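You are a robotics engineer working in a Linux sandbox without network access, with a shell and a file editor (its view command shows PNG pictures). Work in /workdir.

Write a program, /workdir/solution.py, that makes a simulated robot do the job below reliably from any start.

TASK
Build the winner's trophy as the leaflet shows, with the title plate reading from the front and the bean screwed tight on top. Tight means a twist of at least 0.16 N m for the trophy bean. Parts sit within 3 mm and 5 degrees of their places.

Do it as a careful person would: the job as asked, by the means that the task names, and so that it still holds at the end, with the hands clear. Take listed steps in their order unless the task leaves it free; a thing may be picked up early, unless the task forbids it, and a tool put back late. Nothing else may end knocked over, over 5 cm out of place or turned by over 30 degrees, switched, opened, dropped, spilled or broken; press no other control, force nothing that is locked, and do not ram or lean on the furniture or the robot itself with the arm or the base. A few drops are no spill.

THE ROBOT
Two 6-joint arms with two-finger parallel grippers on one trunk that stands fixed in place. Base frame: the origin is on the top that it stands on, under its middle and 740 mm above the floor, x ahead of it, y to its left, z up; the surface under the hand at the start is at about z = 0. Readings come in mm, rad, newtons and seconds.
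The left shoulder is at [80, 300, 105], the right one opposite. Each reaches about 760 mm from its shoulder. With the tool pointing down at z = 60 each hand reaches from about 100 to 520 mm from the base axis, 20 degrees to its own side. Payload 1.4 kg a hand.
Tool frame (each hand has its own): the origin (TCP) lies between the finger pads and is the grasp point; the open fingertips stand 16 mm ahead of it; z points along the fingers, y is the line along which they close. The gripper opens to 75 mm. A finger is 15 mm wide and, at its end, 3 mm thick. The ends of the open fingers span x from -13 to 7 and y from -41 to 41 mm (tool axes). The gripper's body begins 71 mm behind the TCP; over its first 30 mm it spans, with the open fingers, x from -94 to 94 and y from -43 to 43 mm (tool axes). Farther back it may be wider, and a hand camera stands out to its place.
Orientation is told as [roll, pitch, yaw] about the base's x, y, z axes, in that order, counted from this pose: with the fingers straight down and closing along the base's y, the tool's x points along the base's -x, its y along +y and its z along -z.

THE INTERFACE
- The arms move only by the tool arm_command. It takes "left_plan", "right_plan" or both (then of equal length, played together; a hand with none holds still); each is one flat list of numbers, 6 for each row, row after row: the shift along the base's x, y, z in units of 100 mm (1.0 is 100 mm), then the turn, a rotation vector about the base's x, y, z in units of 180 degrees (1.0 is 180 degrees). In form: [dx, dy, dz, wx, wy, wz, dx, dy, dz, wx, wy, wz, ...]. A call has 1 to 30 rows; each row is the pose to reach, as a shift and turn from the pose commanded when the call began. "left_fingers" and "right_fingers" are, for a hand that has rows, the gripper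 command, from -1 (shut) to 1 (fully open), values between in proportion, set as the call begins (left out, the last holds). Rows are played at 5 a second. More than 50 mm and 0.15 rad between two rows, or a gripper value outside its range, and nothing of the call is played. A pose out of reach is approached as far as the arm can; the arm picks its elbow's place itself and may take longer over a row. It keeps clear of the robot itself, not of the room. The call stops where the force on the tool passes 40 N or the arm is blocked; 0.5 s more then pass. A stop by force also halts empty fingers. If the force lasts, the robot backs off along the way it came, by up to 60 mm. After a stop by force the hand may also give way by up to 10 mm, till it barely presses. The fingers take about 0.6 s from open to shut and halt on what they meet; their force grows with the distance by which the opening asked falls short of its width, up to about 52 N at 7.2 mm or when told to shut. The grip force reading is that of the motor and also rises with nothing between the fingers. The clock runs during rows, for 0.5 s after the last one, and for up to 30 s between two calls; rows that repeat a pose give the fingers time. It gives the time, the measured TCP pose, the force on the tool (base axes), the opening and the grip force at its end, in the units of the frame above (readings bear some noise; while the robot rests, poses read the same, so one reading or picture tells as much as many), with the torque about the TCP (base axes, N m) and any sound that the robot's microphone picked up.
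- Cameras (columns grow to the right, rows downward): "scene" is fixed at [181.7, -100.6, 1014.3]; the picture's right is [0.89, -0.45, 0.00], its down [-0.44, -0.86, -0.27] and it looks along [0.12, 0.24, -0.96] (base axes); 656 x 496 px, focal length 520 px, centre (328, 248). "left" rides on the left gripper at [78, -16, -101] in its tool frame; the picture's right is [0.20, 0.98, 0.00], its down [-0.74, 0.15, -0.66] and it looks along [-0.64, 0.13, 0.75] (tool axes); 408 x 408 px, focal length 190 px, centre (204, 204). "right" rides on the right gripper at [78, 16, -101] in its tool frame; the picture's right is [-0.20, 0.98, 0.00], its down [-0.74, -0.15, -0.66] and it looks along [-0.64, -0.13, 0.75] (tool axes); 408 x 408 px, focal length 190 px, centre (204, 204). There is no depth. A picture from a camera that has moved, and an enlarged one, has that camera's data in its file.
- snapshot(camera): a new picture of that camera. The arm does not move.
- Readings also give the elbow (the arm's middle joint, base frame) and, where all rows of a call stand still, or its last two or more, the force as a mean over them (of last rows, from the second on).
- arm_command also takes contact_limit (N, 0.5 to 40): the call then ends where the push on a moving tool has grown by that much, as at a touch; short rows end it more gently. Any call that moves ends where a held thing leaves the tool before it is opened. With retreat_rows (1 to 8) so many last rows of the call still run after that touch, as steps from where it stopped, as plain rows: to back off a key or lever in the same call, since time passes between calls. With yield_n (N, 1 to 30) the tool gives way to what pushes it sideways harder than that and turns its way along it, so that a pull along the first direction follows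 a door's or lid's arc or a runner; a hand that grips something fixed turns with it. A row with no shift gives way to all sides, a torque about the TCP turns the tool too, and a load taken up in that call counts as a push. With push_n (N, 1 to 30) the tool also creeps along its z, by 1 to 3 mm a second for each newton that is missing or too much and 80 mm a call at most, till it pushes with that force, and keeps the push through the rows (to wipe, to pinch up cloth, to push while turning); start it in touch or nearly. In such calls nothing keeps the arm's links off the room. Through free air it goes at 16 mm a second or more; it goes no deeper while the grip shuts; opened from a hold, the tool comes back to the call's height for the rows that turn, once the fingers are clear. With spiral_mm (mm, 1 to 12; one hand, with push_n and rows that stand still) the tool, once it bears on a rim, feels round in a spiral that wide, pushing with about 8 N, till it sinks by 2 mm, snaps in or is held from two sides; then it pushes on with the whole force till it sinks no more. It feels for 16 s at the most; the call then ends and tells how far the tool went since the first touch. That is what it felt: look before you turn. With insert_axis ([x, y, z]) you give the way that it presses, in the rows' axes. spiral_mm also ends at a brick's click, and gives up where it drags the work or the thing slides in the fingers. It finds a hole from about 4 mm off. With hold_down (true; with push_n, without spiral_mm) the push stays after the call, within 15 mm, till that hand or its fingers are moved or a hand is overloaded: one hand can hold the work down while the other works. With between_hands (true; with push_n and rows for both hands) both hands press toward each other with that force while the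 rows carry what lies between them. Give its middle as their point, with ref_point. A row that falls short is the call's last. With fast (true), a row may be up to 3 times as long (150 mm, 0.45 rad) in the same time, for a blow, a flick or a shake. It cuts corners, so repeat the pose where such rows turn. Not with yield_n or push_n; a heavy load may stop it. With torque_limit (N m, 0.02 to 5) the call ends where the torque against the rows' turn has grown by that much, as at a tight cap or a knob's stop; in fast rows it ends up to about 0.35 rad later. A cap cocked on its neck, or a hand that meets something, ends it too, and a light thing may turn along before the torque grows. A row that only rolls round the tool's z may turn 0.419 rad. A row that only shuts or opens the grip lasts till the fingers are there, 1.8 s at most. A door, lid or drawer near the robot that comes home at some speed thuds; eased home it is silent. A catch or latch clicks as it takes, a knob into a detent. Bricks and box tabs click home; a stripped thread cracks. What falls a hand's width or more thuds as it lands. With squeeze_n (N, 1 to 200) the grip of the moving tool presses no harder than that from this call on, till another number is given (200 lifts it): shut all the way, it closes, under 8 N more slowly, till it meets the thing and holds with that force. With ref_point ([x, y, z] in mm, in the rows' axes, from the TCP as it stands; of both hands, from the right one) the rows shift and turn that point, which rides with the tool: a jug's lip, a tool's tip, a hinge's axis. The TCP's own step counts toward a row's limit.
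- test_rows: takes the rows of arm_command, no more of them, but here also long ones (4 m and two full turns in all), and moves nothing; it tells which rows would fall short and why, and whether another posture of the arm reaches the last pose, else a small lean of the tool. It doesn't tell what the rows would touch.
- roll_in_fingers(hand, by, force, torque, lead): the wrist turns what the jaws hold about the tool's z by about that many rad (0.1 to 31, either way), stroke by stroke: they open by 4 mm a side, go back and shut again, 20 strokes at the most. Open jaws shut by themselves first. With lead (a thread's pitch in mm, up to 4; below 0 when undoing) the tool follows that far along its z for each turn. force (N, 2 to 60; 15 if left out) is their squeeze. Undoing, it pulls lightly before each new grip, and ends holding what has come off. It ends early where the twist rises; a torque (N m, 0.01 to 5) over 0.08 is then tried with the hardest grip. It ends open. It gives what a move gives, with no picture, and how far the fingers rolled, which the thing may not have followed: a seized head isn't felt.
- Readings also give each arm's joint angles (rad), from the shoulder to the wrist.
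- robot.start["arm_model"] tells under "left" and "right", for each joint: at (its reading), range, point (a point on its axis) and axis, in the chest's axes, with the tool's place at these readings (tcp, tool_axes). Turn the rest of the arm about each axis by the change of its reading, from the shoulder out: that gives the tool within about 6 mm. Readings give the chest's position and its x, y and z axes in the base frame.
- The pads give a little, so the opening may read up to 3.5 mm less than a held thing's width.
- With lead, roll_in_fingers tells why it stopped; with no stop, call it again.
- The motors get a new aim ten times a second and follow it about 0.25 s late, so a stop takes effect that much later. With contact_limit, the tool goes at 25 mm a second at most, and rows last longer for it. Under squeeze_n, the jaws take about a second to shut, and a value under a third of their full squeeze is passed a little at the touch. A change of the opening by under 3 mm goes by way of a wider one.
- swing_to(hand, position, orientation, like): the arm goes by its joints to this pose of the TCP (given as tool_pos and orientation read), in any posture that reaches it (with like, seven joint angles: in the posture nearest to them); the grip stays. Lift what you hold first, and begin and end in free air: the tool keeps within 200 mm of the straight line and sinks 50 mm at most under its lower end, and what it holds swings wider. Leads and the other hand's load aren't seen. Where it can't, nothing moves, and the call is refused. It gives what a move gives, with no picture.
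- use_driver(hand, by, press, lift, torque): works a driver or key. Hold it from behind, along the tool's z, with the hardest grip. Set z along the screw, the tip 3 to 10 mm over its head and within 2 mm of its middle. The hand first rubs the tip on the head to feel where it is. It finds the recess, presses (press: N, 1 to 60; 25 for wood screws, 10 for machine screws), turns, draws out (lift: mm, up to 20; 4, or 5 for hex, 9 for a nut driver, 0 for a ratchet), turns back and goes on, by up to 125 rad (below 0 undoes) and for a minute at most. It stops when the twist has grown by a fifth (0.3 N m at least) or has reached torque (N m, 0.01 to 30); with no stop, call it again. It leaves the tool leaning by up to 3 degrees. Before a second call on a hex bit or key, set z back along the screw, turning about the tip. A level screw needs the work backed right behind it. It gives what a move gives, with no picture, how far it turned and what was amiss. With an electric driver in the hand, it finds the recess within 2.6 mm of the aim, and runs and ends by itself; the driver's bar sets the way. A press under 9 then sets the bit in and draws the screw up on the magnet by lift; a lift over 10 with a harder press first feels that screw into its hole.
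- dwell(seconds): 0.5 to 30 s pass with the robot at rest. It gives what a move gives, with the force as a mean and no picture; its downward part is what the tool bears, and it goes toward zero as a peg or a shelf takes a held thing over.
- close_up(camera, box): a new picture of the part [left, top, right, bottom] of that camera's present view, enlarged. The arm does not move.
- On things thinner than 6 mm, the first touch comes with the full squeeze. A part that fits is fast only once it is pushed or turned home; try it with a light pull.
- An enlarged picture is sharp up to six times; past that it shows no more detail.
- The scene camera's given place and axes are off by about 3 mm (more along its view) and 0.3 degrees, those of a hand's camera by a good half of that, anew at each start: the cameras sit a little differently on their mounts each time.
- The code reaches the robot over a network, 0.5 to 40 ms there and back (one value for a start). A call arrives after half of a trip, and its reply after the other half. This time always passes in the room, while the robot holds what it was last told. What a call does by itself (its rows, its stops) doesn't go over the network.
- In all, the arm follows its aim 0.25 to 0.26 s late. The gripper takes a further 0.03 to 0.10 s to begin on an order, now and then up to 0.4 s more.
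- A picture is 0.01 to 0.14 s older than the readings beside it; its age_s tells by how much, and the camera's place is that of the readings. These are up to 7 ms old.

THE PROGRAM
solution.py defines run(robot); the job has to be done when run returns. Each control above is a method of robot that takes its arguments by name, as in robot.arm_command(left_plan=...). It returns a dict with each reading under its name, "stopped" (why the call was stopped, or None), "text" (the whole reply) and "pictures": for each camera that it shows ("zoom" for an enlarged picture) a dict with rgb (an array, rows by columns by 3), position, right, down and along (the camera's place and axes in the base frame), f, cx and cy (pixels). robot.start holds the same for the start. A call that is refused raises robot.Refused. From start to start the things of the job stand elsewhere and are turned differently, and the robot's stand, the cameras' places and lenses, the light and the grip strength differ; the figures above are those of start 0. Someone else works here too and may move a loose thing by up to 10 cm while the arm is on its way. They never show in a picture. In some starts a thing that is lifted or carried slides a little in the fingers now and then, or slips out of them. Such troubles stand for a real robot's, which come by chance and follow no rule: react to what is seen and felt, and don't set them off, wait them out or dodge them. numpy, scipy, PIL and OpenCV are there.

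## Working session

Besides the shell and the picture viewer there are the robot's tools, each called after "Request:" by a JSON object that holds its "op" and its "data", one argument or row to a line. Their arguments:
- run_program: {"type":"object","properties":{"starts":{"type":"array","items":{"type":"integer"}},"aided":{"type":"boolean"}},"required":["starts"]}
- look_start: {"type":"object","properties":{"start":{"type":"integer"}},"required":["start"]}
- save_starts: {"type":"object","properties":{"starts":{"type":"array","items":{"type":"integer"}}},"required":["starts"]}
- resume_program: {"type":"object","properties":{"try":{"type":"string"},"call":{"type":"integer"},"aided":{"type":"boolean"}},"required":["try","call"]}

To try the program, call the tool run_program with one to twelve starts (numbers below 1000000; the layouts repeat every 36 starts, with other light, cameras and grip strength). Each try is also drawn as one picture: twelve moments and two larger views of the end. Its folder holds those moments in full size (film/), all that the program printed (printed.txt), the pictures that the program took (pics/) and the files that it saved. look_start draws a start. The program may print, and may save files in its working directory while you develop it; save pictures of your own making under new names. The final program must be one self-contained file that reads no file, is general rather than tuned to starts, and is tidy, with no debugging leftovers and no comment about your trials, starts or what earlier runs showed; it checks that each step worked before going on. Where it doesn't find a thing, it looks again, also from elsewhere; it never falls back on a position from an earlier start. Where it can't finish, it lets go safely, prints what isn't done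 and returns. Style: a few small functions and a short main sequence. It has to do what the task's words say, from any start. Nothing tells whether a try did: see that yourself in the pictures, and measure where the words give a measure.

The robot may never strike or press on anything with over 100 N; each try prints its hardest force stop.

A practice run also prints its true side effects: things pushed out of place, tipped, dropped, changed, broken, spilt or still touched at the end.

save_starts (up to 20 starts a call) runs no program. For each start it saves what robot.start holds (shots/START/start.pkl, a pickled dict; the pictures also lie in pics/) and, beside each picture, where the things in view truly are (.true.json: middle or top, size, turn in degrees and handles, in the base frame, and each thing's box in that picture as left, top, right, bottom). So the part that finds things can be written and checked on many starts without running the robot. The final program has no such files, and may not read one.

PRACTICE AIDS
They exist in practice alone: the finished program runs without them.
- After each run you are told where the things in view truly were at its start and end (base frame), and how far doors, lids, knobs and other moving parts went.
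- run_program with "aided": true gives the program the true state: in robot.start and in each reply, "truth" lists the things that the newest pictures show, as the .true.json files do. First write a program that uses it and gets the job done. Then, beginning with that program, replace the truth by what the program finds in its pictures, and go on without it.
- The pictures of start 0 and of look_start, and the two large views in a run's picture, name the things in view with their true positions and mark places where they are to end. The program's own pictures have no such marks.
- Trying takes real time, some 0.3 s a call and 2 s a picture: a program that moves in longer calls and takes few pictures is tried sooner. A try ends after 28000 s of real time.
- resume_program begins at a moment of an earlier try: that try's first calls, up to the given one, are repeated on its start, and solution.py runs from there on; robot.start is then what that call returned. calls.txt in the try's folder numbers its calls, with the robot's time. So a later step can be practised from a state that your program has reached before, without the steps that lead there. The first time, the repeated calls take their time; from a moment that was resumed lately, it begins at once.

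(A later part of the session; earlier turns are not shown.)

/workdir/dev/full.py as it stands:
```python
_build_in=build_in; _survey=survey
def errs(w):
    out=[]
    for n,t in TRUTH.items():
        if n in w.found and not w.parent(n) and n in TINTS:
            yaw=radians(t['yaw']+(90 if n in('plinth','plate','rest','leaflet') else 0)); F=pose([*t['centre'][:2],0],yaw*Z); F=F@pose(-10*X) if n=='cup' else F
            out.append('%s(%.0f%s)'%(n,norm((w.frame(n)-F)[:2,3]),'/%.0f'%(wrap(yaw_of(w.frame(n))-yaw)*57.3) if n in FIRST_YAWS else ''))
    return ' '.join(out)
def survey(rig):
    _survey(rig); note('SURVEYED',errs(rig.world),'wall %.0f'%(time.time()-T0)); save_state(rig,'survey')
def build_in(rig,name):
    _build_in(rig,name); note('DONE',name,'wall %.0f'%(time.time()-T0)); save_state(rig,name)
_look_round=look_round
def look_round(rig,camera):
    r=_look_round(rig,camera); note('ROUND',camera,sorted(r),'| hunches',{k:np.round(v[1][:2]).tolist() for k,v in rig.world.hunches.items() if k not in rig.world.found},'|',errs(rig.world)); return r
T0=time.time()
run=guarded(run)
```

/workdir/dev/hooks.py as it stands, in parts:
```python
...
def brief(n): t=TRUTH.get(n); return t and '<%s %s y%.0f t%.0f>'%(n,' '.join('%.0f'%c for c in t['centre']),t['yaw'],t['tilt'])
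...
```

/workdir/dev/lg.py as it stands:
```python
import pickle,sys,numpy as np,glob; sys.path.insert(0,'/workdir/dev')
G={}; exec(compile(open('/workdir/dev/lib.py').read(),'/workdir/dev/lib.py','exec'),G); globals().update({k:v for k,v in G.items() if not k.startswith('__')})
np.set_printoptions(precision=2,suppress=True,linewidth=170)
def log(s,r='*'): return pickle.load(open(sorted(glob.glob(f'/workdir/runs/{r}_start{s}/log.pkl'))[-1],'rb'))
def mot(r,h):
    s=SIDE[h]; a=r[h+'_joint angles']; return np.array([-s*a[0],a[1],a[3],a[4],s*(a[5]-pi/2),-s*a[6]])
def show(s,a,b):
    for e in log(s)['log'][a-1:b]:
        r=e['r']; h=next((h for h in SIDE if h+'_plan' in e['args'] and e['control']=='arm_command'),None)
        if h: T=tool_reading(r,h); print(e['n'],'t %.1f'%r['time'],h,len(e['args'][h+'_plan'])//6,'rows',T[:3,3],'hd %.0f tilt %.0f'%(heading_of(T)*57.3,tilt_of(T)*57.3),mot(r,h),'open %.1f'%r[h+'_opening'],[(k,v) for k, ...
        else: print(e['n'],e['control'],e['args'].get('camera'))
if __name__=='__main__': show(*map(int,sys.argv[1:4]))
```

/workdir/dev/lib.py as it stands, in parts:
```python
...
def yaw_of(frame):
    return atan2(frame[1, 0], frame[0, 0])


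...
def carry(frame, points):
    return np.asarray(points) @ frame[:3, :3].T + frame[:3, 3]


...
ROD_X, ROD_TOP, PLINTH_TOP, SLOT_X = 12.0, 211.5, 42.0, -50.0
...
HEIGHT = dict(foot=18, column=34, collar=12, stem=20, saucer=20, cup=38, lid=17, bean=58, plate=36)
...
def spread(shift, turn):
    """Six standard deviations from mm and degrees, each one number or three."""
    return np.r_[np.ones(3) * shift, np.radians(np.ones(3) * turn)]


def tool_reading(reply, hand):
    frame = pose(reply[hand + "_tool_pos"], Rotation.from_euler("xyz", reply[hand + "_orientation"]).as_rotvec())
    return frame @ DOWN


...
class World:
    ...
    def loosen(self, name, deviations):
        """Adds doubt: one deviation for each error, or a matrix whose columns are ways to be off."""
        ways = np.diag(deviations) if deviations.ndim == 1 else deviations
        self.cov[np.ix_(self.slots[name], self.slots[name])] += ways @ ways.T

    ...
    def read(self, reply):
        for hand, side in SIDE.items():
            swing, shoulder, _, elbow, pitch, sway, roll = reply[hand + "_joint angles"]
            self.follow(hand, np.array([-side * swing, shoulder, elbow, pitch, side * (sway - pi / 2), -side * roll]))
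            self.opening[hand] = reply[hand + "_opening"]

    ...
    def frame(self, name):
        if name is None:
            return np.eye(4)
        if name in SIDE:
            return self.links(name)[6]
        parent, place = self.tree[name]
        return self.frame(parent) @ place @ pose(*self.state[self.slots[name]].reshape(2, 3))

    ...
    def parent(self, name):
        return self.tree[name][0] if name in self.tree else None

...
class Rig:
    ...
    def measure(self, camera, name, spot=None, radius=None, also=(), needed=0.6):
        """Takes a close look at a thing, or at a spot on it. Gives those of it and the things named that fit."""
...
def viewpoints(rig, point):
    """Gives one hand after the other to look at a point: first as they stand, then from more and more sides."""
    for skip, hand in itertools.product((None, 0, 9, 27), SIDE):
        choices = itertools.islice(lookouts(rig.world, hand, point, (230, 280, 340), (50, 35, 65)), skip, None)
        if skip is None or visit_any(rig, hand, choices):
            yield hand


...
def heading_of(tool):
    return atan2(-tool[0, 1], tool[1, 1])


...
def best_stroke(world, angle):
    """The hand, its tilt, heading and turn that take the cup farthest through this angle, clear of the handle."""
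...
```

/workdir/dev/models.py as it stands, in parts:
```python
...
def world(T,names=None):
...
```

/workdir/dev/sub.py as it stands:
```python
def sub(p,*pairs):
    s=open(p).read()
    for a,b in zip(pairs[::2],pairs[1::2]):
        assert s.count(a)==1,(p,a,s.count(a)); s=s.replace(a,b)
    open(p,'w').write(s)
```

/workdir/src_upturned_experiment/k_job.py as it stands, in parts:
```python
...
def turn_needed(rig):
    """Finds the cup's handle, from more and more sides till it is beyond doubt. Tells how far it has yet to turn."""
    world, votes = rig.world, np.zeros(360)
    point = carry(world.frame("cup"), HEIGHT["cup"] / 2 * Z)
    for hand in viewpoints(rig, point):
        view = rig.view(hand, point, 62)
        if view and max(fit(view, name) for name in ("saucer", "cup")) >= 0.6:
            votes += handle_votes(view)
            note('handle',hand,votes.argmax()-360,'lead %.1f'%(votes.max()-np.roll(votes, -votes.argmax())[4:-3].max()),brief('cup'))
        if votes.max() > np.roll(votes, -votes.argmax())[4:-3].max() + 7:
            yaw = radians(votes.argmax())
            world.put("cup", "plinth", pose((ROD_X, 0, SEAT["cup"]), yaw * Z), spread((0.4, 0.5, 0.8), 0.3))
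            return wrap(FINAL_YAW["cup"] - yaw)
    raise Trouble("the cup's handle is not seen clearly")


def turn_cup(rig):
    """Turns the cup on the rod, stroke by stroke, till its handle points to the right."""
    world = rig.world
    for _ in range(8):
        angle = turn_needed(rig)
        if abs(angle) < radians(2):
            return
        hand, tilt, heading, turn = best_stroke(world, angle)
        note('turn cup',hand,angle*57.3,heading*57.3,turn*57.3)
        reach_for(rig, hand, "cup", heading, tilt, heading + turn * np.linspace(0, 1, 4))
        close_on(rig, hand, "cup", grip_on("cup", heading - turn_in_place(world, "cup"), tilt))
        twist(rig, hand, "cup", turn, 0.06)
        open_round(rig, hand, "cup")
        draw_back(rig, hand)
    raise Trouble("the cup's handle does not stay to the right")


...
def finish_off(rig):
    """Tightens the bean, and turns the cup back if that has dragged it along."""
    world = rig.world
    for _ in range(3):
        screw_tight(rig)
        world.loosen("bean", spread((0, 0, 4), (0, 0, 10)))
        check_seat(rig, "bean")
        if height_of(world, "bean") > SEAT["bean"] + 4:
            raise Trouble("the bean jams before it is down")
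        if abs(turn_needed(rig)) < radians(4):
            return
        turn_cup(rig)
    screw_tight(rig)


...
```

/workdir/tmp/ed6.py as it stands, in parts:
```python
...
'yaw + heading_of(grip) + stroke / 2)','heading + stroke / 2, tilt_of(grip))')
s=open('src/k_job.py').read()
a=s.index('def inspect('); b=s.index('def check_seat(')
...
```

```bash
cd /workdir && export OMP_NUM_THREADS=1; cat > tmp/py.py <<'E'
exec(open('/workdir/dev/lg.py').read().split("if __name__")[0])
for s in (178,185,176,180):
    L=log(s,'042')['log']; last=None; o=[]
    for e in L:
        T=e.get('after')
        if T and 'plinth' in T:
            y=yaw_of(T['plinth'][1])*57.3
            if last is None or abs(y-last)>.35: o.append('%d:%.1f(%s)'%(e['n'],y,','.join(f[0] for f in e.get('fits',[])))); last=y
    print(s,' '.join(o))
L=log(177,'042')['log']; last=None
for e in L:
    for t in e['r'].get('truth') or []:
        if t['name'].endswith('plinth'):
            c=(t['centre'][:2],t['yaw'])
            if c!=last: print(e['n'],c); last=c
E
python tmp/py.py; grep -v "   fit" runs/042_start185/notes.txt | grep -B3 -A3 "TROUBLE" | cut -c1-200; python dev/lg.py 185 312 327
```

```text
178 4:-0.5(plinth) 312:-1.0(plinth,cup,lid) 343:-1.5(plinth,lid,bean) 356:-0.3(lid,bean) 446:-1.0(lid,bean) 447:-1.6(saucer,cup) 448:-2.5(saucer,cup) 449:-3.6(saucer,cup) 450:-3.2(saucer,cup)
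185 4:-0.1(plinth) 316:-1.1(plinth,cup,lid) 351:-0.4(lid,bean) 451:0.4(lid,bean) 452:-1.6(saucer,cup) 459:-2.2(cup) 524:-2.6(saucer,cup)
176 3:-0.0(plinth) 132:0.3(column) 306:-0.2(plinth,cup,lid) 432:0.2(saucer,cup)
180 4:-0.2(plinth) 465:-0.6(saucer,cup)
1 ([290.0, 0.0], -90.0)
414 ([291.0, 0.0], -89.0)
415 ([291.0, -1.0], -89.0)
419 ([292.0, -1.0], -89.0)
420 ([291.0, -1.0], -89.0)
424 ([292.0, -1.0], -89.0)
425 ([291.0, -1.0], -89.0)
429 ([293.0, 0.0], -89.0)
430 ([291.0, -1.0], -89.0)
434 ([293.0, -2.0], -88.0)
435 ([292.0, -2.0], -88.0)
439 ([293.0, -2.0], -88.0)
445 ([293.0, -3.0], -87.0)
455 ([293.0, -3.0], -88.0)
464 ([294.0, -3.0], -87.0)
465 ([293.0, -3.0], -87.0)
469 ([294.0, -3.0], -87.0)
470 ([293.0, -3.0], -87.0)
474 ([294.0, -2.0], -88.0)
475 ([293.0, -2.0], -88.0)
[316] DONE lid wall 785
[317] SAVED lid 443.4
[319] !! every row is in reach 
[321] TROUBLE bean the right arm cannot reach along its way <bean 450 -201 29 y11 t0>
[326] !! every row is in reach 
[333] closed bean 20.1 [0.92 1.05 0.66] [0.11 0.09 0.06] [-0.62 -0.42  1.49]
[335] ===== bean right tilt 35 ends 0.0 heading 76
312 t 437.8 right 6 rows [305.6 -69.6 199.1] hd 44 tilt 30 [ 0.73 -0.04  1.62  1.04  0.05 -0.02] open 22.5 []
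313 t 438.8 right 2 rows [305.9 -70.2 199.4] hd 44 tilt 30 [ 0.73 -0.04  1.62  1.04  0.05 -0.02] open 22.5 []
314 t 440.1 right 3 rows [305.8 -70.4 200.5] hd 44 tilt 31 [ 0.73 -0.05  1.62  1.04  0.05 -0.02] open 36.6 []
315 t 442.1 right 7 rows [282.1 -96.7 251.4] hd 44 tilt 31 [ 0.71 -0.11  1.46  1.26  0.06 -0.04] open 36.6 []
316 close_up left
317 t 443.4 left 2 rows [231.6  51.1 282.6] hd -57 tilt 58 [-0.96 -0.49  1.85  0.78 -0.01  0.03] open 69.3 []
318 t 444.8 right 3 rows [281.4 -96.9 253.5] hd 44 tilt 31 [ 0.71 -0.11  1.45  1.27  0.06 -0.04] open 52.5 []
319 test_rows None
320 t 447.5 right 10 rows [ 453.3 -208.7  109.2] hd 80 tilt 34 [ 0.08  0.47  1.32  1.26  0.6  -1.25] open 52.5 []
321 close_up right
322 t 451.2 left 14 rows [322.9 486.6 359.3] hd 36 tilt 59 [ 0.61 -0.29  1.4   1.    0.02 -0.02] open 69.3 []
323 t 455.6 right 19 rows [ 320.6 -480.6  353.7] hd -35 tilt 58 [-0.6  -0.3   1.42  1.01 -0.01 -0.  ] open 52.5 []
324 t 456.6 right 2 rows [ 320.9 -479.8  369.2] hd -35 tilt 61 [-0.61 -0.31  1.39  1.    0.    0.  ] open 52.5 []
325 t 457.8 right 3 rows [ 322.  -479.7  370. ] hd -34 tilt 61 [-0.61 -0.31  1.39  0.99  0.01  0.  ] open 52.5 []
326 test_rows None
327 t 460.9 right 12 rows [ 450.3 -206.   100.8] hd -11 tilt 31 [ 0.3   0.21  1.72  0.73 -0.25  0.42] open 52.5 []
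```

```bash
cd /workdir && grep -v "   fit" runs/042_start177/notes.txt | awk '/===== bean/{f=1} f' | grep -E "stroke|closed|handle|=====|inspect" | sed -E 's/<cup[^>]*>//; s/  +/ /g' | cut -c1-170; python dev/lg.py 177 426 436 | cut -c1-130;  grep "fit" runs/042_start177/notes.txt | awk -F'[][]' '$2>385 && $2<412' | cut -c1-120
```

```text
[379] ===== bean right tilt 35 ends 0.0 heading 100
[405] inspect bean left {'lid', 'bean'} [-0.13 -0.03 4.53] <bean 302 0 234 y-81 t0>
[414] closed bean 21.6 [-1.18 1.14 -1.04] [-0.19 0.06 0.23] [-5.6 -2.61 -3.53]
[415] stroke False False turned 124 [ 0.1 -5.7 -0.5] [0.25, 0.04, 0.06] <bean 303 -1 234 y161 t0> <plinth 291 -1 105 y-89 t0>
[419] closed bean 26.7 [ 0.51 1.25 -1.31] [-0.37 0.01 0.17] [-4.76 -0.53 -3.83]
[420] stroke False False turned 123 [ 2.3 -4.1 0.9] [0.21, 0.03, 0.07] <bean 303 -1 234 y15 t0> <plinth 291 -1 105 y-89 t0>
[424] closed bean 27.6 [1.29 4.72 0.02] [-0.76 0.22 0.8 ] [-3.97 -0.36 -1.63]
[425] stroke False False turned 124 [ 2.1 -4.3 0.4] [0.27, -0.02, 0.05] <bean 303 -1 233 y-127 t0> <plinth 291 -1 105 y-89 t0>
[429] closed bean 27.6 [ 1.65 3.94 -0.07] [-0.63 0.35 0.49] [-4.24 -1.1 -2.37]
[430] stroke False False turned 124 [ 1.5 -4.7 -0.4] [0.3, 0.02, 0.07] <bean 303 -1 233 y110 t0> <plinth 291 -1 105 y-89 t0>
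[434] closed bean 20.4 [ 0.13 -0.16 0.38] [-0.3 -0.16 0.18] [-4.24 -1.12 -2.67]
[435] stroke False False turned 124 [ 1.8 -8.1 -2. ] [0.23, 0.12, 0.1] <bean 304 -2 232 y-9 t0> <plinth 292 -2 105 y-88 t0>
[439] closed bean 26.4 [ 0.84 1.88 -0.38] [-0.1 0.01 0.46] [-5.58 -1.09 -3.63]
[440] stroke False False turned 124 [ 2.7 -3.4 -2.6] [0.23, 0.0, 0.07] <bean 304 -2 232 y-143 t0> <plinth 293 -2 105 y-88 t0>
[444] closed bean 29.4 [-0.94 -0.8 -0.22] [ 0.09 -0.09 -0.19] [-5.82 -1.88 -3.85]
[445] stroke False False turned 123 [ 0.4 -6.9 -1.9] [0.31, -0.01, 0.1] <bean 305 -2 231 y108 t0> <plinth 293 -3 105 y-87 t0>
[449] closed bean 24.6 [ 0.04 1.74 -0.19] [-0.08 0.42 0.41] [-2.5 -0.17 -2.04]
[450] stroke False False turned 125 [ 4.2 -2. -4.2] [0.2, 0.06, 0.08] <bean 304 -2 231 y-10 t0> <plinth 293 -3 105 y-87 t0>
[454] closed bean 22.2 [0.97 1.43 0.01] [-0.45 -0.2 0.4 ] [-5.41 -0.25 -4.04]
[455] stroke False False turned 125 [ 3.3 -4.9 -5.6] [0.22, -0.04, 0.05] <bean 305 -2 230 y-166 t0> <plinth 293 -3 105 y-88 t0>
[459] closed bean 27.3 [0.92 1.68 0.18] [-0.32 0.46 0.09] [-4.33 -0.53 -3.32]
[460] stroke False False turned 124 [ 3.9 -5. -1.6] [0.29, -0.05, 0.04] <bean 305 -2 230 y52 t0> <plinth 293 -3 105 y-88 t0>
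[464] closed bean 27.6 [-0.02 0.99 0.23] [-0.41 -0.24 0.26] [-4.29 -0.78 -2.7 ]
[465] stroke False False turned 122 [ 0.2 -4.5 0.4] [0.21, 0.06, 0.05] <bean 305 -2 230 y-16 t0> <plinth 293 -3 105 y-87 t0>
[469] closed bean 26.7 [ 0.01 1.01 -0. ] [-0.22 0.02 -0.04] [-4.5 -0.9 -3.84]
[470] stroke False True turned 3 [-3.9 -2.5 -0.7] [0.14, -0.07, 0.01] <bean 305 -2 230 y-16 t0> <plinth 293 -3 105 y-87 t0>
[474] closed bean 26.1 [ 2.3 4.37 -0.49] [-0.42 0.58 0.77] [-2.87 -1.1 0.35]
[475] stroke True True turned 1 [-3.1 -1. -4. ] [0.06, 0.11, 0.04] <bean 305 -2 230 y-18 t0> <plinth 293 -2 105 y-88 t0>
[480] inspect bean left {'lid', 'bean'} [0.06 0.06 0.45] <bean 305 -2 230 y-18 t0>
[481] handle left -23 lead 2.4 
[482] handle right -87 lead 20.2 
426 t 660.5 right 2 rows [288.1  16.1 258.1] hd -12 tilt 47 [ 1.17  0.27  1.08  1.45 -0.78  1.29] open 27.3 []
427 t 662.2 right 3 rows [287.9  15.8 257.9] hd -12 tilt 47 [ 1.17  0.28  1.07  1.46 -0.78  1.3 ] open 51.3 []
428 t 666.8 right 20 rows [299.3   2.  256.3] hd 112 tilt 47 [ 0.68  0.27  1.08  1.44  0.76 -1.17] open 51.3 []
429 t 669.0 right 7 rows [298.4   1.7 256. ] hd 112 tilt 47 [ 0.68  0.27  1.08  1.45  0.77 -1.16] open 27.6 []
430 t 675.8 right 21 rows [282.   17.7 257. ] hd -11 tilt 47 [ 1.18  0.27  1.08  1.46 -0.77  1.3 ] open 27.3 []
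431 t 676.7 right 2 rows [282.1  17.8 256.8] hd -11 tilt 47 [ 1.18  0.27  1.08  1.46 -0.77  1.3 ] open 27.3 []
432 t 678.0 right 3 rows [281.2  13.1 252.2] hd -11 tilt 47 [ 1.18  0.28  1.09  1.48 -0.78  1.3 ] open 51.3 []
433 t 682.6 right 20 rows [296.2  -0.9 253.4] hd 112 tilt 46 [ 0.68  0.26  1.1   1.44  0.75 -1.17] open 51.3 []
434 t 685.3 right 7 rows [296.5   1.4 253.5] hd 112 tilt 47 [ 0.68  0.27  1.09  1.45  0.77 -1.16] open 20.4 []
435 t 691.6 right 20 rows [284.1  17.2 255.3] hd -11 tilt 47 [ 1.18  0.28  1.08  1.46 -0.77  1.28] open 20.1 []
436 t 692.5 right 2 rows [286.1  15.5 255.2] hd -11 tilt 47 [ 1.17  0.28  1.06  1.47 -0.77  1.28] open 20.1 []
[387]    fit left plinth share 0.75 side 0.4 depth 0.1 (d 397 f 1022)
[387]    fit left lid share 0.91 side 0.1 depth 0.1 (d 309 f 1022)
[387]    fit left bean share 0.84 side 0.4 depth -0.4 (d 299 f 1022)
[388]    fit right lid share 0.92 side 0.4 depth 0.1 (d 170 f 571)
[388]    fit right bean share 0.59 side 0.2 depth 0.0 (d 140 f 571)
[391]    fit left plinth share 0.82 side 0.5 depth 0.1 (d 397 f 1035)
[391]    fit left lid share 0.92 side 0.0 depth -0.0 (d 309 f 1035)
[391]    fit left bean share 0.91 side 0.4 depth 0.1 (d 297 f 1035)
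[392]    fit right lid share 0.93 side 0.1 depth 0.0 (d 167 f 547)
[392]    fit right bean share 0.66 side 0.7 depth 0.1 (d 140 f 547)
[395]    fit left plinth share 0.82 side 1.1 depth 0.1 (d 397 f 983)
[395]    fit left lid share 0.98 side 0.5 depth 0.5 (d 309 f 983)
[395]    fit left bean share 0.73 side 0.1 depth 0.1 (d 297 f 983)
[396]    fit right lid share 0.93 side 0.3 depth 0.1 (d 165 f 547)
[396]    fit right bean share 0.72 side 0.3 depth 0.1 (d 140 f 547)
[405]    fit left lid share 0.66 side 0.4 depth -0.2 (d 309 f 892)
[405]    fit left bean share 0.76 side 0.7 depth -0.4 (d 299 f 892)
[410]    fit left bean share 0.66 side 0.9 depth -0.1 (d 263 f 1142)
[411]    fit right bean share 0.73 side 1.4 depth 0.1 (d 193 f 892)
```

```bash
cd /workdir && cat > tmp/py.py <<'E'
exec(open('/workdir/dev/lg.py').read().split("if __name__")[0])
for s,a,b,h in ((178,456,462,'right'),(178,467,473,'right'),(185,459,466,'left'),(178,427,443,'right')):
  for e in log(s,'042')['log'][a-1:b]:
    r=e['r']; T={t['name'].split()[-1]:t for t in r.get('truth') or []}
    if h+'_plan' in e['args']:
        rows=np.reshape(e['args'][h+'_plan'],(-1,6))
        print(s,e['n'],'rows',len(rows),'cmd %.1f'%(rows[-1,5]*180),'hd %.1f'%(heading_of(tool_reading(r,h))*57.3),'open %.1f grip %.0f'%(r[h+'_opening'],r[h+'_grip_force']),'Mz %.2f'%r[h+'_moment'][2],*['%s %.0f'%(n,T[n]['yaw']) for n in ('bean','lid','cup','saucer','foot') if n in T],r['stopped'] or '')
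  print()
E
python tmp/py.py | cut -c1-210
```

```text
178 456 rows 9 cmd 0.7 hd 43.3 open 74.9 grip 0 Mz -0.06 bean 117 lid -29 cup -109 saucer 126 foot -67 
178 457 rows 7 cmd -0.1 hd 43.3 open 56.7 grip 34 Mz -0.05 bean 117 lid -29 cup -109 saucer 126 foot -67 
178 458 rows 7 cmd 17.5 hd 59.3 open 56.7 grip 30 Mz -0.18 bean 123 lid -22 cup -102 saucer 132 foot -67 
178 459 rows 2 cmd -1.9 hd 59.2 open 56.7 grip 30 Mz -0.06 bean 123 lid -22 cup -102 saucer 132 foot -67 
178 460 rows 3 cmd 0.0 hd 59.1 open 68.9 grip 0 Mz 0.00 bean 123 lid -22 cup -102 saucer 132 foot -67 
178 461 rows 7 cmd 0.5 hd 59.3 open 68.9 grip 0 Mz -0.11 bean 123 lid -22 cup -102 saucer 132 foot -67 

178 467 rows 9 cmd 0.7 hd 48.4 open 74.9 grip 0 Mz -0.06 bean 123 lid -22 cup -102 saucer 132 foot -67 
178 468 rows 7 cmd -0.0 hd 48.5 open 56.7 grip 31 Mz -0.09 bean 123 lid -22 cup -102 saucer 132 foot -67 
178 469 rows 5 cmd 10.7 hd 57.5 open 56.7 grip 33 Mz -0.30 bean 130 lid -15 cup -96 saucer 138 foot -67 
178 470 rows 2 cmd -2.8 hd 57.3 open 56.7 grip 32 Mz 0.05 bean 130 lid -15 cup -95 saucer 138 foot -67 
178 471 rows 3 cmd -0.0 hd 57.1 open 68.6 grip 0 Mz 0.02 bean 130 lid -15 cup -95 saucer 138 foot -67 
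178 472 rows 7 cmd 1.0 hd 57.2 open 68.6 grip 0 Mz -0.07 bean 130 lid -15 cup -95 saucer 138 foot -67 

185 460 rows 9 cmd -0.7 hd -60.5 open 75.0 grip 0 Mz -0.07 bean -69 lid -126 cup -101 saucer 74 foot -46 
185 461 rows 7 cmd -0.2 hd -60.6 open 57.3 grip 31 Mz 0.01 bean -69 lid -126 cup -101 saucer 74 foot -46 
185 462 rows 5 cmd 11.0 hd -51.8 open 57.0 grip 30 Mz -0.20 bean -66 lid -122 cup -98 saucer 77 foot -46 
185 463 rows 2 cmd -2.1 hd -51.7 open 57.0 grip 29 Mz 0.04 bean -66 lid -122 cup -98 saucer 77 foot -46 
185 464 rows 3 cmd -0.0 hd -51.8 open 69.0 grip 0 Mz 0.08 bean -66 lid -122 cup -98 saucer 77 foot -46 
185 465 rows 7 cmd 0.3 hd -52.4 open 69.0 grip 0 Mz -0.05 bean -66 lid -122 cup -98 saucer 77 foot -46 

178 427 rows 2 cmd 0.1 hd 88.4 open 30.2 grip 20 Mz -0.01 bean 176 lid -11 cup -92 saucer 141 foot -66 
178 428 rows 3 cmd -0.0 hd 88.5 open 51.2 grip 0 Mz -0.04 bean 176 lid -11 cup -92 saucer 141 foot -66 
178 429 rows 5 cmd 24.3 hd 113.4 open 51.2 grip 0 Mz -0.05 bean 176 lid -11 cup -92 saucer 141 foot -66 
178 430 rows 7 cmd -0.4 hd 113.3 open 27.0 grip 50 Mz -0.03 bean 176 lid -11 cup -92 saucer 141 foot -66 
178 431 rows 24 cmd -26.0 hd 88.4 open 27.0 grip 50 Mz 0.17 bean 151 lid -18 cup -98 saucer 136 foot -66 
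178 432 rows 2 cmd 1.7 hd 88.2 open 27.0 grip 50 Mz 0.03 bean 151 lid -18 cup -98 saucer 136 foot -66 
178 433 rows 3 cmd -0.0 hd 88.5 open 51.0 grip 0 Mz -0.03 bean 151 lid -18 cup -98 saucer 136 foot -66 
178 434 rows 5 cmd 24.3 hd 112.8 open 51.0 grip 0 Mz -0.05 bean 151 lid -18 cup -98 saucer 136 foot -66 
178 435 rows 7 cmd -0.1 hd 113.0 open 24.7 grip 18 Mz -0.04 bean 151 lid -18 cup -98 saucer 136 foot -66 
178 436 rows 20 cmd -119.4 hd 110.0 open 23.7 grip 16 Mz 0.15 bean 143 lid -18 cup -99 saucer 135 foot -66 stopped in row 3 (right hand): the torque grew by the amount asked; the commanded pose is now the measu
178 437 rows 2 cmd 0.1 hd 110.1 open 23.4 grip 18 Mz 0.15 bean 143 lid -18 cup -99 saucer 135 foot -66 
178 438 rows 3 cmd -0.0 hd 110.1 open 51.5 grip 0 Mz 0.00 bean 143 lid -18 cup -99 saucer 135 foot -66 
178 439 rows 2 cmd 2.7 hd 112.7 open 51.5 grip 0 Mz -0.03 bean 143 lid -18 cup -99 saucer 135 foot -66 
178 440 rows 7 cmd -0.0 hd 113.1 open 22.1 grip 50 Mz 0.05 bean 141 lid -19 cup -100 saucer 135 foot -67 
178 441 rows 24 cmd -26.5 hd 88.7 open 21.8 grip 50 Mz 0.13 bean 117 lid -29 cup -109 saucer 126 foot -67 stopped in row 23 (right hand): the torque grew by the amount asked; the commanded pose is now the measu
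178 442 rows 2 cmd -0.3 hd 88.5 open 21.8 grip 50 Mz 0.04 bean 117 lid -29 cup -109 saucer 126 foot -67 
178 443 rows 3 cmd 0.0 hd 88.3 open 51.0 grip 0 Mz 0.05 bean 117 lid -29 cup -109 saucer 126 foot -67 
```

```bash
cd /workdir && python - <<'E'
import sys; sys.path.insert(0,'dev')
from sub import sub
sub('src/k_job.py',
'''    point = carry(world.frame("cup"), HEIGHT["cup"] / 2 * Z)
    for hand in viewpoints(rig, point):
        view = rig.view(hand, point, 62)
''','''    point = carry(world.frame("cup"), HEIGHT["cup"] / 2 * Z)
    world.loosen("cup", spread(0, (0, 0, 15)))
    for hand in viewpoints(rig, point):
        rig.measure(hand, "plinth", (0, 0, PLINTH_TOP), 95)
        view = rig.view(hand, point, 62)
''',
'''spread((0.4, 0.5, 0.8), 0.3))
''','''spread((0.4, 0.5, 0.8), (0.3, 0.3, 3)))
''',
'''        hand, tilt, heading, turn = best_stroke(world, angle)
''','''        clamped = world.parent("bean") == "plinth"  # then the cup follows the fingers only in part
        hand, tilt, heading, turn = best_stroke(world, 1.5 * angle if clamped else angle)
''',
'''        world.loosen("bean", spread((0, 0, 4), (0, 0, 10)))
''','''        world.loosen("plinth", spread((1, 1, 0), (0, 0, 1)))
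        world.loosen("bean", spread((0, 0, 4), (0, 0, 10)))
''',
"""'lead %.1f'%(votes.max()-np.roll(votes, -votes.argmax())[4:-3].max()),brief('cup'))""",
"""'lead %.1f'%(votes.max()-np.roll(votes, -votes.argmax())[4:-3].max()),brief('cup'),'plinth est %.1f'%(yaw_of(world.frame('plinth'))*57.3),brief('plinth'))""")
E
python dev/final.py; dev/build.sh dev/hooks.py dev/full.py
```

```text
BIG fit 51
BIG route 39
word open 5
1894 lines
```

Request:
{"op": "run_program", "data": {
  "starts": [177,178,185,187,188,189,190,191,192,193,194,195],
  "aided": true
}}

```text
start 177: the program ran to its end; ended at 837 s after 507 calls; force stops 0; side effects: none; picture: runs/043_start177/film.png
truly, at the start (base frame, mm): title plate middle [458.0, 99.0, 26.0], turned -73.0 degrees; trophy foot middle [201.0, -346.0, 9.0], turned 109.0 degrees; trophy column middle [70.0, -77.0, 17.0], turned -135.0 degrees; trophy collar middle [262.0, 124.0, 6.0], turned -172.0 degrees; trophy stem middle [79.0, 60.0, 10.0], turned 60.0 degrees; trophy saucer middle [260.0, -158.0, 10.0], turned 91.0 degrees; trophy cup middle [332.0, 214.0, 19.0], turned 97.0 degrees; trophy lid middle [474.0, -240.0, 9.0], turned 5.0 degrees; trophy bean middle [434.0, -69.0, 29.0], turned -27.0 degrees; plate rest middle [458.0, 99.0, 9.0], turned -73.0 degrees; leaflet middle [658.0, -104.0, 133.0], turned -90.0 degrees; trophy plinth middle [290.0, 0.0, 105.0], turned -90.0 degrees
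truly, at the end (base frame, mm): title plate middle [242.0, -5.0, 60.0], turned -88.0 degrees; trophy foot middle [305.0, -2.0, 51.0], turned -92.0 degrees; trophy column middle [305.0, -2.0, 77.0], turned 176.0 degrees; trophy collar middle [304.0, -2.0, 100.0], turned 175.0 degrees; trophy saucer middle [305.0, -1.0, 136.0], turned 138.0 degrees; trophy cup middle [305.0, -12.0, 165.0], turned -87.0 degrees; trophy lid middle [304.0, -1.0, 192.0], turned 51.0 degrees; trophy bean middle [304.0, -2.0, 230.0], turned -72.0 degrees
Trouble with the foot: the foot is not where it was
The trophy is built and the bean is tight.

start 178: the program ran to its end; ended at 714 s after 444 calls; force stops 0; side effects: none; picture: runs/043_start178/film.png
truly, at the start (base frame, mm): title plate middle [306.0, 201.0, 26.0], turned -73.0 degrees; trophy foot middle [379.0, -387.0, 9.0], turned -174.0 degrees; trophy column middle [98.0, 144.0, 17.0], turned 45.0 degrees; trophy collar middle [176.0, 64.0, 6.0], turned -18.0 degrees; trophy stem middle [257.0, 111.0, 10.0], turned -140.0 degrees; trophy saucer middle [264.0, -189.0, 10.0], turned 166.0 degrees; trophy cup middle [512.0, 231.0, 19.0], turned -31.0 degrees; trophy lid middle [220.0, -361.0, 9.0], turned -6.0 degrees; trophy bean middle [367.0, -235.0, 29.0], turned -65.0 degrees; plate rest middle [306.0, 201.0, 9.0], turned -73.0 degrees; leaflet middle [625.0, -132.0, 133.0], turned -80.0 degrees; trophy plinth middle [290.0, 0.0, 105.0], turned -90.0 degrees
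truly, at the end (base frame, mm): title plate middle [240.0, -1.0, 60.0], turned -90.0 degrees; trophy foot middle [302.0, 1.0, 51.0], turned -68.0 degrees; trophy saucer middle [303.0, 1.0, 136.0], turned 144.0 degrees; trophy cup middle [302.0, -11.0, 165.0], turned -89.0 degrees; trophy lid middle [303.0, 0.0, 192.0], turned -7.0 degrees; trophy bean middle [302.0, 0.0, 230.0], turned -116.0 degrees; plate rest middle [304.0, 201.0, 9.0], turned -73.0 degrees
The trophy is built and the bean is tight.

start 185: the program ran to its end; ended at 761 s after 452 calls; force stops 0; side effects: none; picture: runs/043_start185/film.png
truly, at the start (base frame, mm): title plate middle [322.0, 89.0, 26.0], turned -70.0 degrees; trophy foot middle [370.0, -290.0, 9.0], turned -131.0 degrees; trophy column middle [149.0, -64.0, 17.0], turned 135.0 degrees; trophy collar middle [182.0, -221.0, 6.0], turned -27.0 degrees; trophy stem middle [381.0, 219.0, 10.0], turned -61.0 degrees; trophy saucer middle [204.0, -496.0, 10.0], turned -27.0 degrees; trophy cup middle [219.0, 245.0, 19.0], turned 21.0 degrees; trophy lid middle [354.0, -174.0, 9.0], turned -134.0 degrees; trophy bean middle [450.0, -201.0, 29.0], turned 11.0 degrees; plate rest middle [322.0, 89.0, 9.0], turned -70.0 degrees; trophy plinth middle [290.0, -50.0, 105.0], turned -90.0 degrees; leaflet middle [611.0, -3.0, 133.0], turned -92.0 degrees
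truly, at the end (base frame, mm): title plate middle [240.0, -50.0, 60.0], turned -91.0 degrees; trophy foot middle [302.0, -50.0, 51.0], turned -45.0 degrees; trophy column middle [302.0, -50.0, 77.0], turned 51.0 degrees; trophy collar middle [303.0, -49.0, 100.0], turned -90.0 degrees; trophy stem middle [302.0, -51.0, 116.0], turned -127.0 degrees; trophy saucer middle [302.0, -49.0, 136.0], turned 84.0 degrees; trophy cup middle [303.0, -60.0, 165.0], turned -89.0 degrees; trophy lid middle [303.0, -50.0, 192.0], turned -110.0 degrees; trophy bean middle [302.0, -50.0, 230.0], turned 47.0 degrees
The trophy is built and the bean is tight.

start 187: the program ran to its end; ended at 697 s after 423 calls; force stops 0; side effects: none; picture: runs/043_start187/film.png
truly, at the start (base frame, mm): title plate middle [377.0, 216.0, 26.0], turned -114.0 degrees; trophy foot middle [176.0, -218.0, 9.0], turned 23.0 degrees; trophy column middle [127.0, -123.0, 17.0], turned 46.0 degrees; trophy collar middle [438.0, -124.0, 6.0], turned -103.0 degrees; trophy stem middle [227.0, 171.0, 10.0], turned -156.0 degrees; trophy saucer middle [142.0, -15.0, 10.0], turned -56.0 degrees; trophy cup middle [430.0, 41.0, 19.0], turned -57.0 degrees; trophy lid middle [157.0, -496.0, 9.0], turned -1.0 degrees; trophy bean middle [333.0, -289.0, 29.0], turned 165.0 degrees; plate rest middle [377.0, 216.0, 9.0], turned -114.0 degrees; trophy plinth middle [290.0, 0.0, 105.0], turned -90.0 degrees; leaflet middle [635.0, 0.0, 133.0], turned -90.0 degrees
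truly, at the end (base frame, mm): title plate middle [240.0, 0.0, 60.0], turned -90.0 degrees; trophy foot middle [302.0, 0.0, 51.0], turned 38.0 degrees; trophy column middle [303.0, 0.0, 77.0], turned 9.0 degrees; trophy collar middle [302.0, 0.0, 100.0], turned -79.0 degrees; trophy stem middle [302.0, -1.0, 116.0], turned 145.0 degrees; trophy saucer middle [302.0, 1.0, 136.0], turned -82.0 degrees; trophy cup middle [303.0, -9.0, 165.0], turned -89.0 degrees; trophy lid middle [302.0, 1.0, 192.0], turned 159.0 degrees; trophy bean middle [302.0, 0.0, 230.0], turned -107.0 degrees; plate rest middle [375.0, 217.0, 9.0], turned -115.0 degrees
The trophy is built and the bean is tight.

start 188: the program ran to its end; ended at 983 s after 587 calls; force stops 0; side effects: none; picture: runs/043_start188/film.png
truly, at the start (base frame, mm): title plate middle [342.0, 164.0, 26.0], turned -79.0 degrees; trophy foot middle [432.0, -289.0, 9.0], turned -105.0 degrees; trophy column middle [358.0, 337.0, 17.0], turned -176.0 degrees; trophy collar middle [407.0, -9.0, 6.0], turned -25.0 degrees; trophy stem middle [135.0, 89.0, 10.0], turned -26.0 degrees; trophy saucer middle [444.0, -124.0, 10.0], turned 40.0 degrees; trophy cup middle [465.0, 271.0, 19.0], turned 72.0 degrees; trophy lid middle [214.0, -210.0, 9.0], turned 4.0 degrees; trophy bean middle [247.0, -400.0, 29.0], turned -154.0 degrees; plate rest middle [342.0, 164.0, 9.0], turned -79.0 degrees; trophy plinth middle [290.0, -50.0, 105.0], turned -90.0 degrees; leaflet middle [643.0, -57.0, 133.0], turned -96.0 degrees
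truly, at the end (base frame, mm): title plate middle [242.0, -51.0, 60.0], turned -89.0 degrees; trophy foot middle [304.0, -49.0, 51.0], turned -13.0 degrees; trophy column middle [304.0, -50.0, 77.0], turned -42.0 degrees; trophy collar middle [304.0, -50.0, 100.0], turned -112.0 degrees; trophy saucer middle [304.0, -50.0, 136.0], turned 61.0 degrees; trophy cup middle [305.0, -60.0, 165.0], turned -89.0 degrees; trophy lid middle [303.0, -51.0, 192.0], turned -59.0 degrees; trophy bean middle [304.0, -50.0, 230.0], turned -116.0 degrees
Trouble with the column: the left arm was stopped: stopped in row 7 (left hand): the held thing left the tool; the commanded pose is now the measured one
Trouble with the collar: the left arm was stopped: left hand out of reach, approached as far as the arm can
Trouble with the stem: the fingers did not get the stem
Trouble with the stem: the stem does not go into its place
While drawing back: the left arm cannot reach along its way
Trouble with the cup: the left arm was stopped: left hand out of reach, approached as far as the arm can
The trophy is built and the bean is tight.

start 189: the program ran to its end; ended at 924 s after 662 calls; force stops 0; side effects: none; picture: runs/043_start189/film.png
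truly, at the start (base frame, mm): title plate middle [261.0, 313.0, 26.0], turned -94.0 degrees; trophy foot middle [60.0, -145.0, 9.0], turned 178.0 degrees; trophy column middle [369.0, 70.0, 17.0], turned -135.0 degrees; trophy collar middle [348.0, -223.0, 6.0], turned -21.0 degrees; trophy stem middle [403.0, 273.0, 10.0], turned 163.0 degrees; trophy saucer middle [22.0, 117.0, 10.0], turned -148.0 degrees; trophy cup middle [387.0, 368.0, 19.0], turned -124.0 degrees; trophy lid middle [309.0, -377.0, 9.0], turned 89.0 degrees; trophy bean middle [429.0, -203.0, 29.0], turned -174.0 degrees; plate rest middle [261.0, 313.0, 9.0], turned -94.0 degrees; trophy plinth middle [240.0, 100.0, 105.0], turned -90.0 degrees; leaflet middle [594.0, 94.0, 133.0], turned -79.0 degrees
truly, at the end (base frame, mm): title plate middle [190.0, 99.0, 60.0], turned -90.0 degrees; trophy foot middle [252.0, 99.0, 51.0], turned -65.0 degrees; trophy column middle [253.0, 100.0, 77.0], turned -40.0 degrees; trophy collar middle [252.0, 101.0, 100.0], turned 34.0 degrees; trophy saucer middle [252.0, 99.0, 136.0], turned -152.0 degrees; trophy cup middle [252.0, 89.0, 165.0], turned -88.0 degrees; trophy lid middle [252.0, 100.0, 192.0], turned 170.0 degrees; trophy bean middle [-98.0, 94.0, 11.0], turned -88.0 degrees; plate rest middle [261.0, 313.0, 9.0], turned -95.0 degrees
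Trouble with the collar: the right arm was stopped: stopped in row 3 (right hand): the held thing left the tool; the commanded pose is now the measured one
Trouble with the bean: the right arm cannot reach along its way
While drawing back: the right arm cannot reach along its way
While drawing back: the right arm cannot reach along its way
Trouble with the bean: the right arm cannot reach along its way
While drawing back: the right arm cannot reach along its way
While drawing back: the right arm cannot reach along its way
Trouble with the bean: the right arm cannot reach along its way
While drawing back: the right arm cannot reach along its way
While drawing back: the right arm cannot reach along its way
Trouble with the bean: the left arm was stopped: stopped in row 8 (left hand): the held thing left the tool; the commanded pose is now the measured one
Trouble with the bean: the right arm cannot reach along its way
While drawing back: the right arm cannot reach along its way
While drawing back: the right arm cannot reach along its way
Trouble with the bean: the bean is not seen in its place
Not done: bean (not found: bean)

start 190: the program ran to its end; ended at 761 s after 457 calls; force stops 0; side effects: none; picture: runs/043_start190/film.png
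truly, at the start (base frame, mm): title plate middle [286.0, 236.0, 26.0], turned -69.0 degrees; trophy foot middle [387.0, -80.0, 9.0], turned 0.0 degrees; trophy column middle [255.0, 359.0, 17.0], turned -72.0 degrees; trophy collar middle [183.0, 108.0, 6.0], turned -8.0 degrees; trophy stem middle [263.0, 107.0, 10.0], turned 34.0 degrees; trophy saucer middle [153.0, -145.0, 10.0], turned 67.0 degrees; trophy cup middle [394.0, 77.0, 19.0], turned -126.0 degrees; trophy lid middle [111.0, -435.0, 9.0], turned 163.0 degrees; trophy bean middle [284.0, -274.0, 29.0], turned -43.0 degrees; plate rest middle [286.0, 236.0, 9.0], turned -69.0 degrees; leaflet middle [617.0, 89.0, 133.0], turned -91.0 degrees; trophy plinth middle [240.0, 0.0, 105.0], turned -90.0 degrees
truly, at the end (base frame, mm): title plate middle [190.0, 0.0, 60.0], turned -90.0 degrees; trophy foot middle [252.0, 0.0, 51.0], turned 43.0 degrees; trophy collar middle [252.0, 0.0, 100.0], turned 44.0 degrees; trophy stem middle [252.0, -1.0, 116.0], turned 40.0 degrees; trophy saucer middle [253.0, 0.0, 136.0], turned -7.0 degrees; trophy cup middle [253.0, -11.0, 165.0], turned -88.0 degrees; trophy lid middle [252.0, 0.0, 192.0], turned -156.0 degrees; trophy bean middle [252.0, 0.0, 230.0], turned 72.0 degrees; plate rest middle [285.0, 236.0, 9.0], turned -69.0 degrees
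Trouble with the saucer: the saucer is not where it was
The trophy is built and the bean is tight.

start 191: the program ran to its end; ended at 599 s after 422 calls; force stops 0; side effects: none; picture: runs/043_start191/film.png
truly, at the start (base frame, mm): title plate middle [221.0, -8.0, 26.0], turned -121.0 degrees; trophy foot middle [285.0, -512.0, 9.0], turned -106.0 degrees; trophy column middle [333.0, 29.0, 17.0], turned 75.0 degrees; trophy collar middle [451.0, -288.0, 6.0], turned 1.0 degrees; trophy stem middle [135.0, 199.0, 10.0], turned -53.0 degrees; trophy saucer middle [363.0, -234.0, 10.0], turned -176.0 degrees; trophy cup middle [325.0, -53.0, 19.0], turned 176.0 degrees; trophy lid middle [247.0, -380.0, 9.0], turned 170.0 degrees; trophy bean middle [321.0, -333.0, 29.0], turned 29.0 degrees; trophy plinth middle [240.0, -200.0, 105.0], turned -90.0 degrees; leaflet middle [617.0, -278.0, 133.0], turned -92.0 degrees; plate rest middle [221.0, -8.0, 9.0], turned -121.0 degrees
truly, at the end (base frame, mm): title plate middle [190.0, -201.0, 60.0], turned -90.0 degrees; trophy foot middle [252.0, -200.0, 51.0], turned -71.0 degrees; trophy column middle [252.0, -200.0, 77.0], turned -3.0 degrees; trophy collar middle [253.0, -200.0, 100.0], turned -48.0 degrees; trophy stem middle [252.0, -200.0, 116.0], turned 177.0 degrees; trophy saucer middle [252.0, -199.0, 136.0], turned 109.0 degrees; trophy cup middle [252.0, -210.0, 165.0], turned -88.0 degrees; trophy lid middle [247.0, -380.0, 9.0], turned 170.0 degrees; trophy bean middle [321.0, -333.0, 29.0], turned 29.0 degrees
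Trouble with the cup: the cup's handle is not seen clearly
Trouble with the cup: the cup's handle is not seen clearly
Trouble with the cup: the cup's handle is not seen clearly
Trouble with the cup: the cup's handle is not seen clearly
Trouble with the cup: the cup's handle is not seen clearly
Trouble with the cup: the cup's handle is not seen clearly
Trouble with the cup: the cup's handle is not seen clearly
Not done: cup, lid, bean (the cup was tried too often)

start 192: the program ran to its end; ended at 885 s after 550 calls; force stops 0; side effects: none; picture: runs/043_start192/film.png
truly, at the start (base frame, mm): title plate middle [286.0, 269.0, 26.0], turned -66.0 degrees; trophy foot middle [310.0, -195.0, 9.0], turned -71.0 degrees; trophy column middle [91.0, 70.0, 17.0], turned 148.0 degrees; trophy collar middle [356.0, -330.0, 6.0], turned 129.0 degrees; trophy stem middle [464.0, 499.0, 10.0], turned 104.0 degrees; trophy saucer middle [449.0, 107.0, 10.0], turned 162.0 degrees; trophy cup middle [225.0, 441.0, 19.0], turned 114.0 degrees; trophy lid middle [509.0, -149.0, 9.0], turned -44.0 degrees; trophy bean middle [222.0, -349.0, 29.0], turned -118.0 degrees; plate rest middle [286.0, 269.0, 9.0], turned -66.0 degrees; trophy plinth middle [290.0, 100.0, 105.0], turned -90.0 degrees; leaflet middle [640.0, 124.0, 133.0], turned -93.0 degrees
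truly, at the end (base frame, mm): title plate middle [241.0, 100.0, 60.0], turned -90.0 degrees; trophy foot middle [302.0, 99.0, 51.0], turned 0.0 degrees; trophy saucer middle [302.0, 99.0, 136.0], turned 164.0 degrees; trophy cup middle [303.0, 89.0, 165.0], turned -89.0 degrees; trophy lid middle [303.0, 100.0, 192.0], turned -4.0 degrees; trophy bean middle [302.0, 100.0, 229.0], turned -75.0 degrees; plate rest middle [283.0, 267.0, 9.0], turned -66.0 degrees
Trouble with the foot: the foot is not where it was
Trouble with the cup: the left arm was stopped: stopped in row 3 (left hand): the held thing left the tool; the commanded pose is now the measured one
The trophy is built and the bean is tight.

start 193: the program ran to its end; ended at 793 s after 520 calls; force stops 0; side effects: none; picture: runs/043_start193/film.png
truly, at the start (base frame, mm): title plate middle [366.0, 266.0, 26.0], turned -104.0 degrees; trophy foot middle [66.0, -104.0, 9.0], turned -178.0 degrees; trophy column middle [207.0, 427.0, 17.0], turned 52.0 degrees; trophy collar middle [458.0, 203.0, 6.0], turned -99.0 degrees; trophy stem middle [113.0, 151.0, 10.0], turned 39.0 degrees; trophy saucer middle [212.0, -294.0, 10.0], turned 157.0 degrees; trophy cup middle [499.0, 383.0, 19.0], turned -38.0 degrees; trophy lid middle [437.0, -61.0, 9.0], turned -79.0 degrees; trophy bean middle [301.0, -334.0, 29.0], turned -114.0 degrees; plate rest middle [366.0, 266.0, 9.0], turned -104.0 degrees; trophy plinth middle [290.0, 50.0, 105.0], turned -90.0 degrees; leaflet middle [677.0, 120.0, 133.0], turned -91.0 degrees
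truly, at the end (base frame, mm): title plate middle [240.0, 50.0, 60.0], turned -90.0 degrees; trophy foot middle [302.0, 49.0, 51.0], turned -24.0 degrees; trophy collar middle [302.0, 49.0, 100.0], turned -127.0 degrees; trophy stem middle [302.0, 51.0, 116.0], turned -10.0 degrees; trophy saucer middle [302.0, 50.0, 136.0], turned 133.0 degrees; trophy cup middle [302.0, 39.0, 165.0], turned -90.0 degrees; trophy lid middle [302.0, 49.0, 192.0], turned -56.0 degrees; trophy bean middle [302.0, 50.0, 230.0], turned -125.0 degrees; plate rest middle [365.0, 266.0, 9.0], turned -104.0 degrees
The trophy is built and the bean is tight.

start 194: the program ran to its end; ended at 824 s after 500 calls; force stops 0; side effects: none; picture: runs/043_start194/film.png
truly, at the start (base frame, mm): title plate middle [400.0, 223.0, 26.0], turned -107.0 degrees; trophy foot middle [356.0, -234.0, 9.0], turned -57.0 degrees; trophy column middle [393.0, -84.0, 17.0], turned 42.0 degrees; trophy collar middle [415.0, 121.0, 6.0], turned -31.0 degrees; trophy stem middle [305.0, 192.0, 10.0], turned 91.0 degrees; trophy saucer middle [157.0, -87.0, 10.0], turned 154.0 degrees; trophy cup middle [207.0, 181.0, 19.0], turned -4.0 degrees; trophy lid middle [138.0, -384.0, 9.0], turned 173.0 degrees; trophy bean middle [256.0, -132.0, 29.0], turned -24.0 degrees; plate rest middle [400.0, 223.0, 9.0], turned -107.0 degrees; trophy plinth middle [290.0, 50.0, 105.0], turned -90.0 degrees; leaflet middle [647.0, 107.0, 133.0], turned -94.0 degrees
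truly, at the end (base frame, mm): title plate middle [240.0, 50.0, 60.0], turned -90.0 degrees; trophy foot middle [302.0, 49.0, 51.0], turned -22.0 degrees; trophy column middle [302.0, 50.0, 77.0], turned 85.0 degrees; trophy collar middle [302.0, 49.0, 100.0], turned 4.0 degrees; trophy stem middle [303.0, 50.0, 116.0], turned 98.0 degrees; trophy saucer middle [303.0, 50.0, 136.0], turned 167.0 degrees; trophy cup middle [303.0, 40.0, 165.0], turned -90.0 degrees; trophy lid middle [303.0, 50.0, 192.0], turned -26.0 degrees; trophy bean middle [302.0, 50.0, 230.0], turned 66.0 degrees; plate rest middle [398.0, 223.0, 9.0], turned -107.0 degrees
Trouble with the foot: the foot is not where it was
Trouble with the cup: the cup is not where it was
The trophy is built and the bean is tight.

start 195: the program ran to its end; ended at 743 s after 446 calls; force stops 0; side effects: none; picture: runs/043_start195/film.png
truly, at the start (base frame, mm): title plate middle [449.0, 146.0, 26.0], turned -74.0 degrees; trophy foot middle [294.0, -214.0, 9.0], turned -171.0 degrees; trophy column middle [425.0, -50.0, 17.0], turned -15.0 degrees; trophy collar middle [467.0, -160.0, 6.0], turned -61.0 degrees; trophy stem middle [135.0, 60.0, 10.0], turned -121.0 degrees; trophy saucer middle [238.0, -473.0, 10.0], turned 102.0 degrees; trophy cup middle [302.0, 204.0, 19.0], turned -6.0 degrees; trophy lid middle [219.0, -329.0, 9.0], turned -53.0 degrees; trophy bean middle [380.0, -224.0, 29.0], turned -169.0 degrees; plate rest middle [449.0, 146.0, 9.0], turned -74.0 degrees; trophy plinth middle [290.0, -50.0, 105.0], turned -90.0 degrees; leaflet middle [662.0, 11.0, 133.0], turned -86.0 degrees
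truly, at the end (base frame, mm): title plate middle [240.0, -50.0, 60.0], turned -90.0 degrees; trophy foot middle [303.0, -50.0, 51.0], turned -104.0 degrees; trophy column middle [303.0, -49.0, 77.0], turned -92.0 degrees; trophy collar middle [303.0, -50.0, 100.0], turned -30.0 degrees; trophy stem middle [303.0, -50.0, 116.0], turned -128.0 degrees; trophy saucer middle [303.0, -49.0, 136.0], turned 157.0 degrees; trophy cup middle [302.0, -61.0, 165.0], turned -89.0 degrees; trophy lid middle [303.0, -50.0, 192.0], turned -71.0 degrees; trophy bean middle [302.0, -50.0, 230.0], turned -127.0 degrees
Trouble with the saucer: the right arm was stopped: stopped in row 5 (right hand): the held thing left the tool; the commanded pose is now the measured one
The trophy is built and the bean is tight.
```

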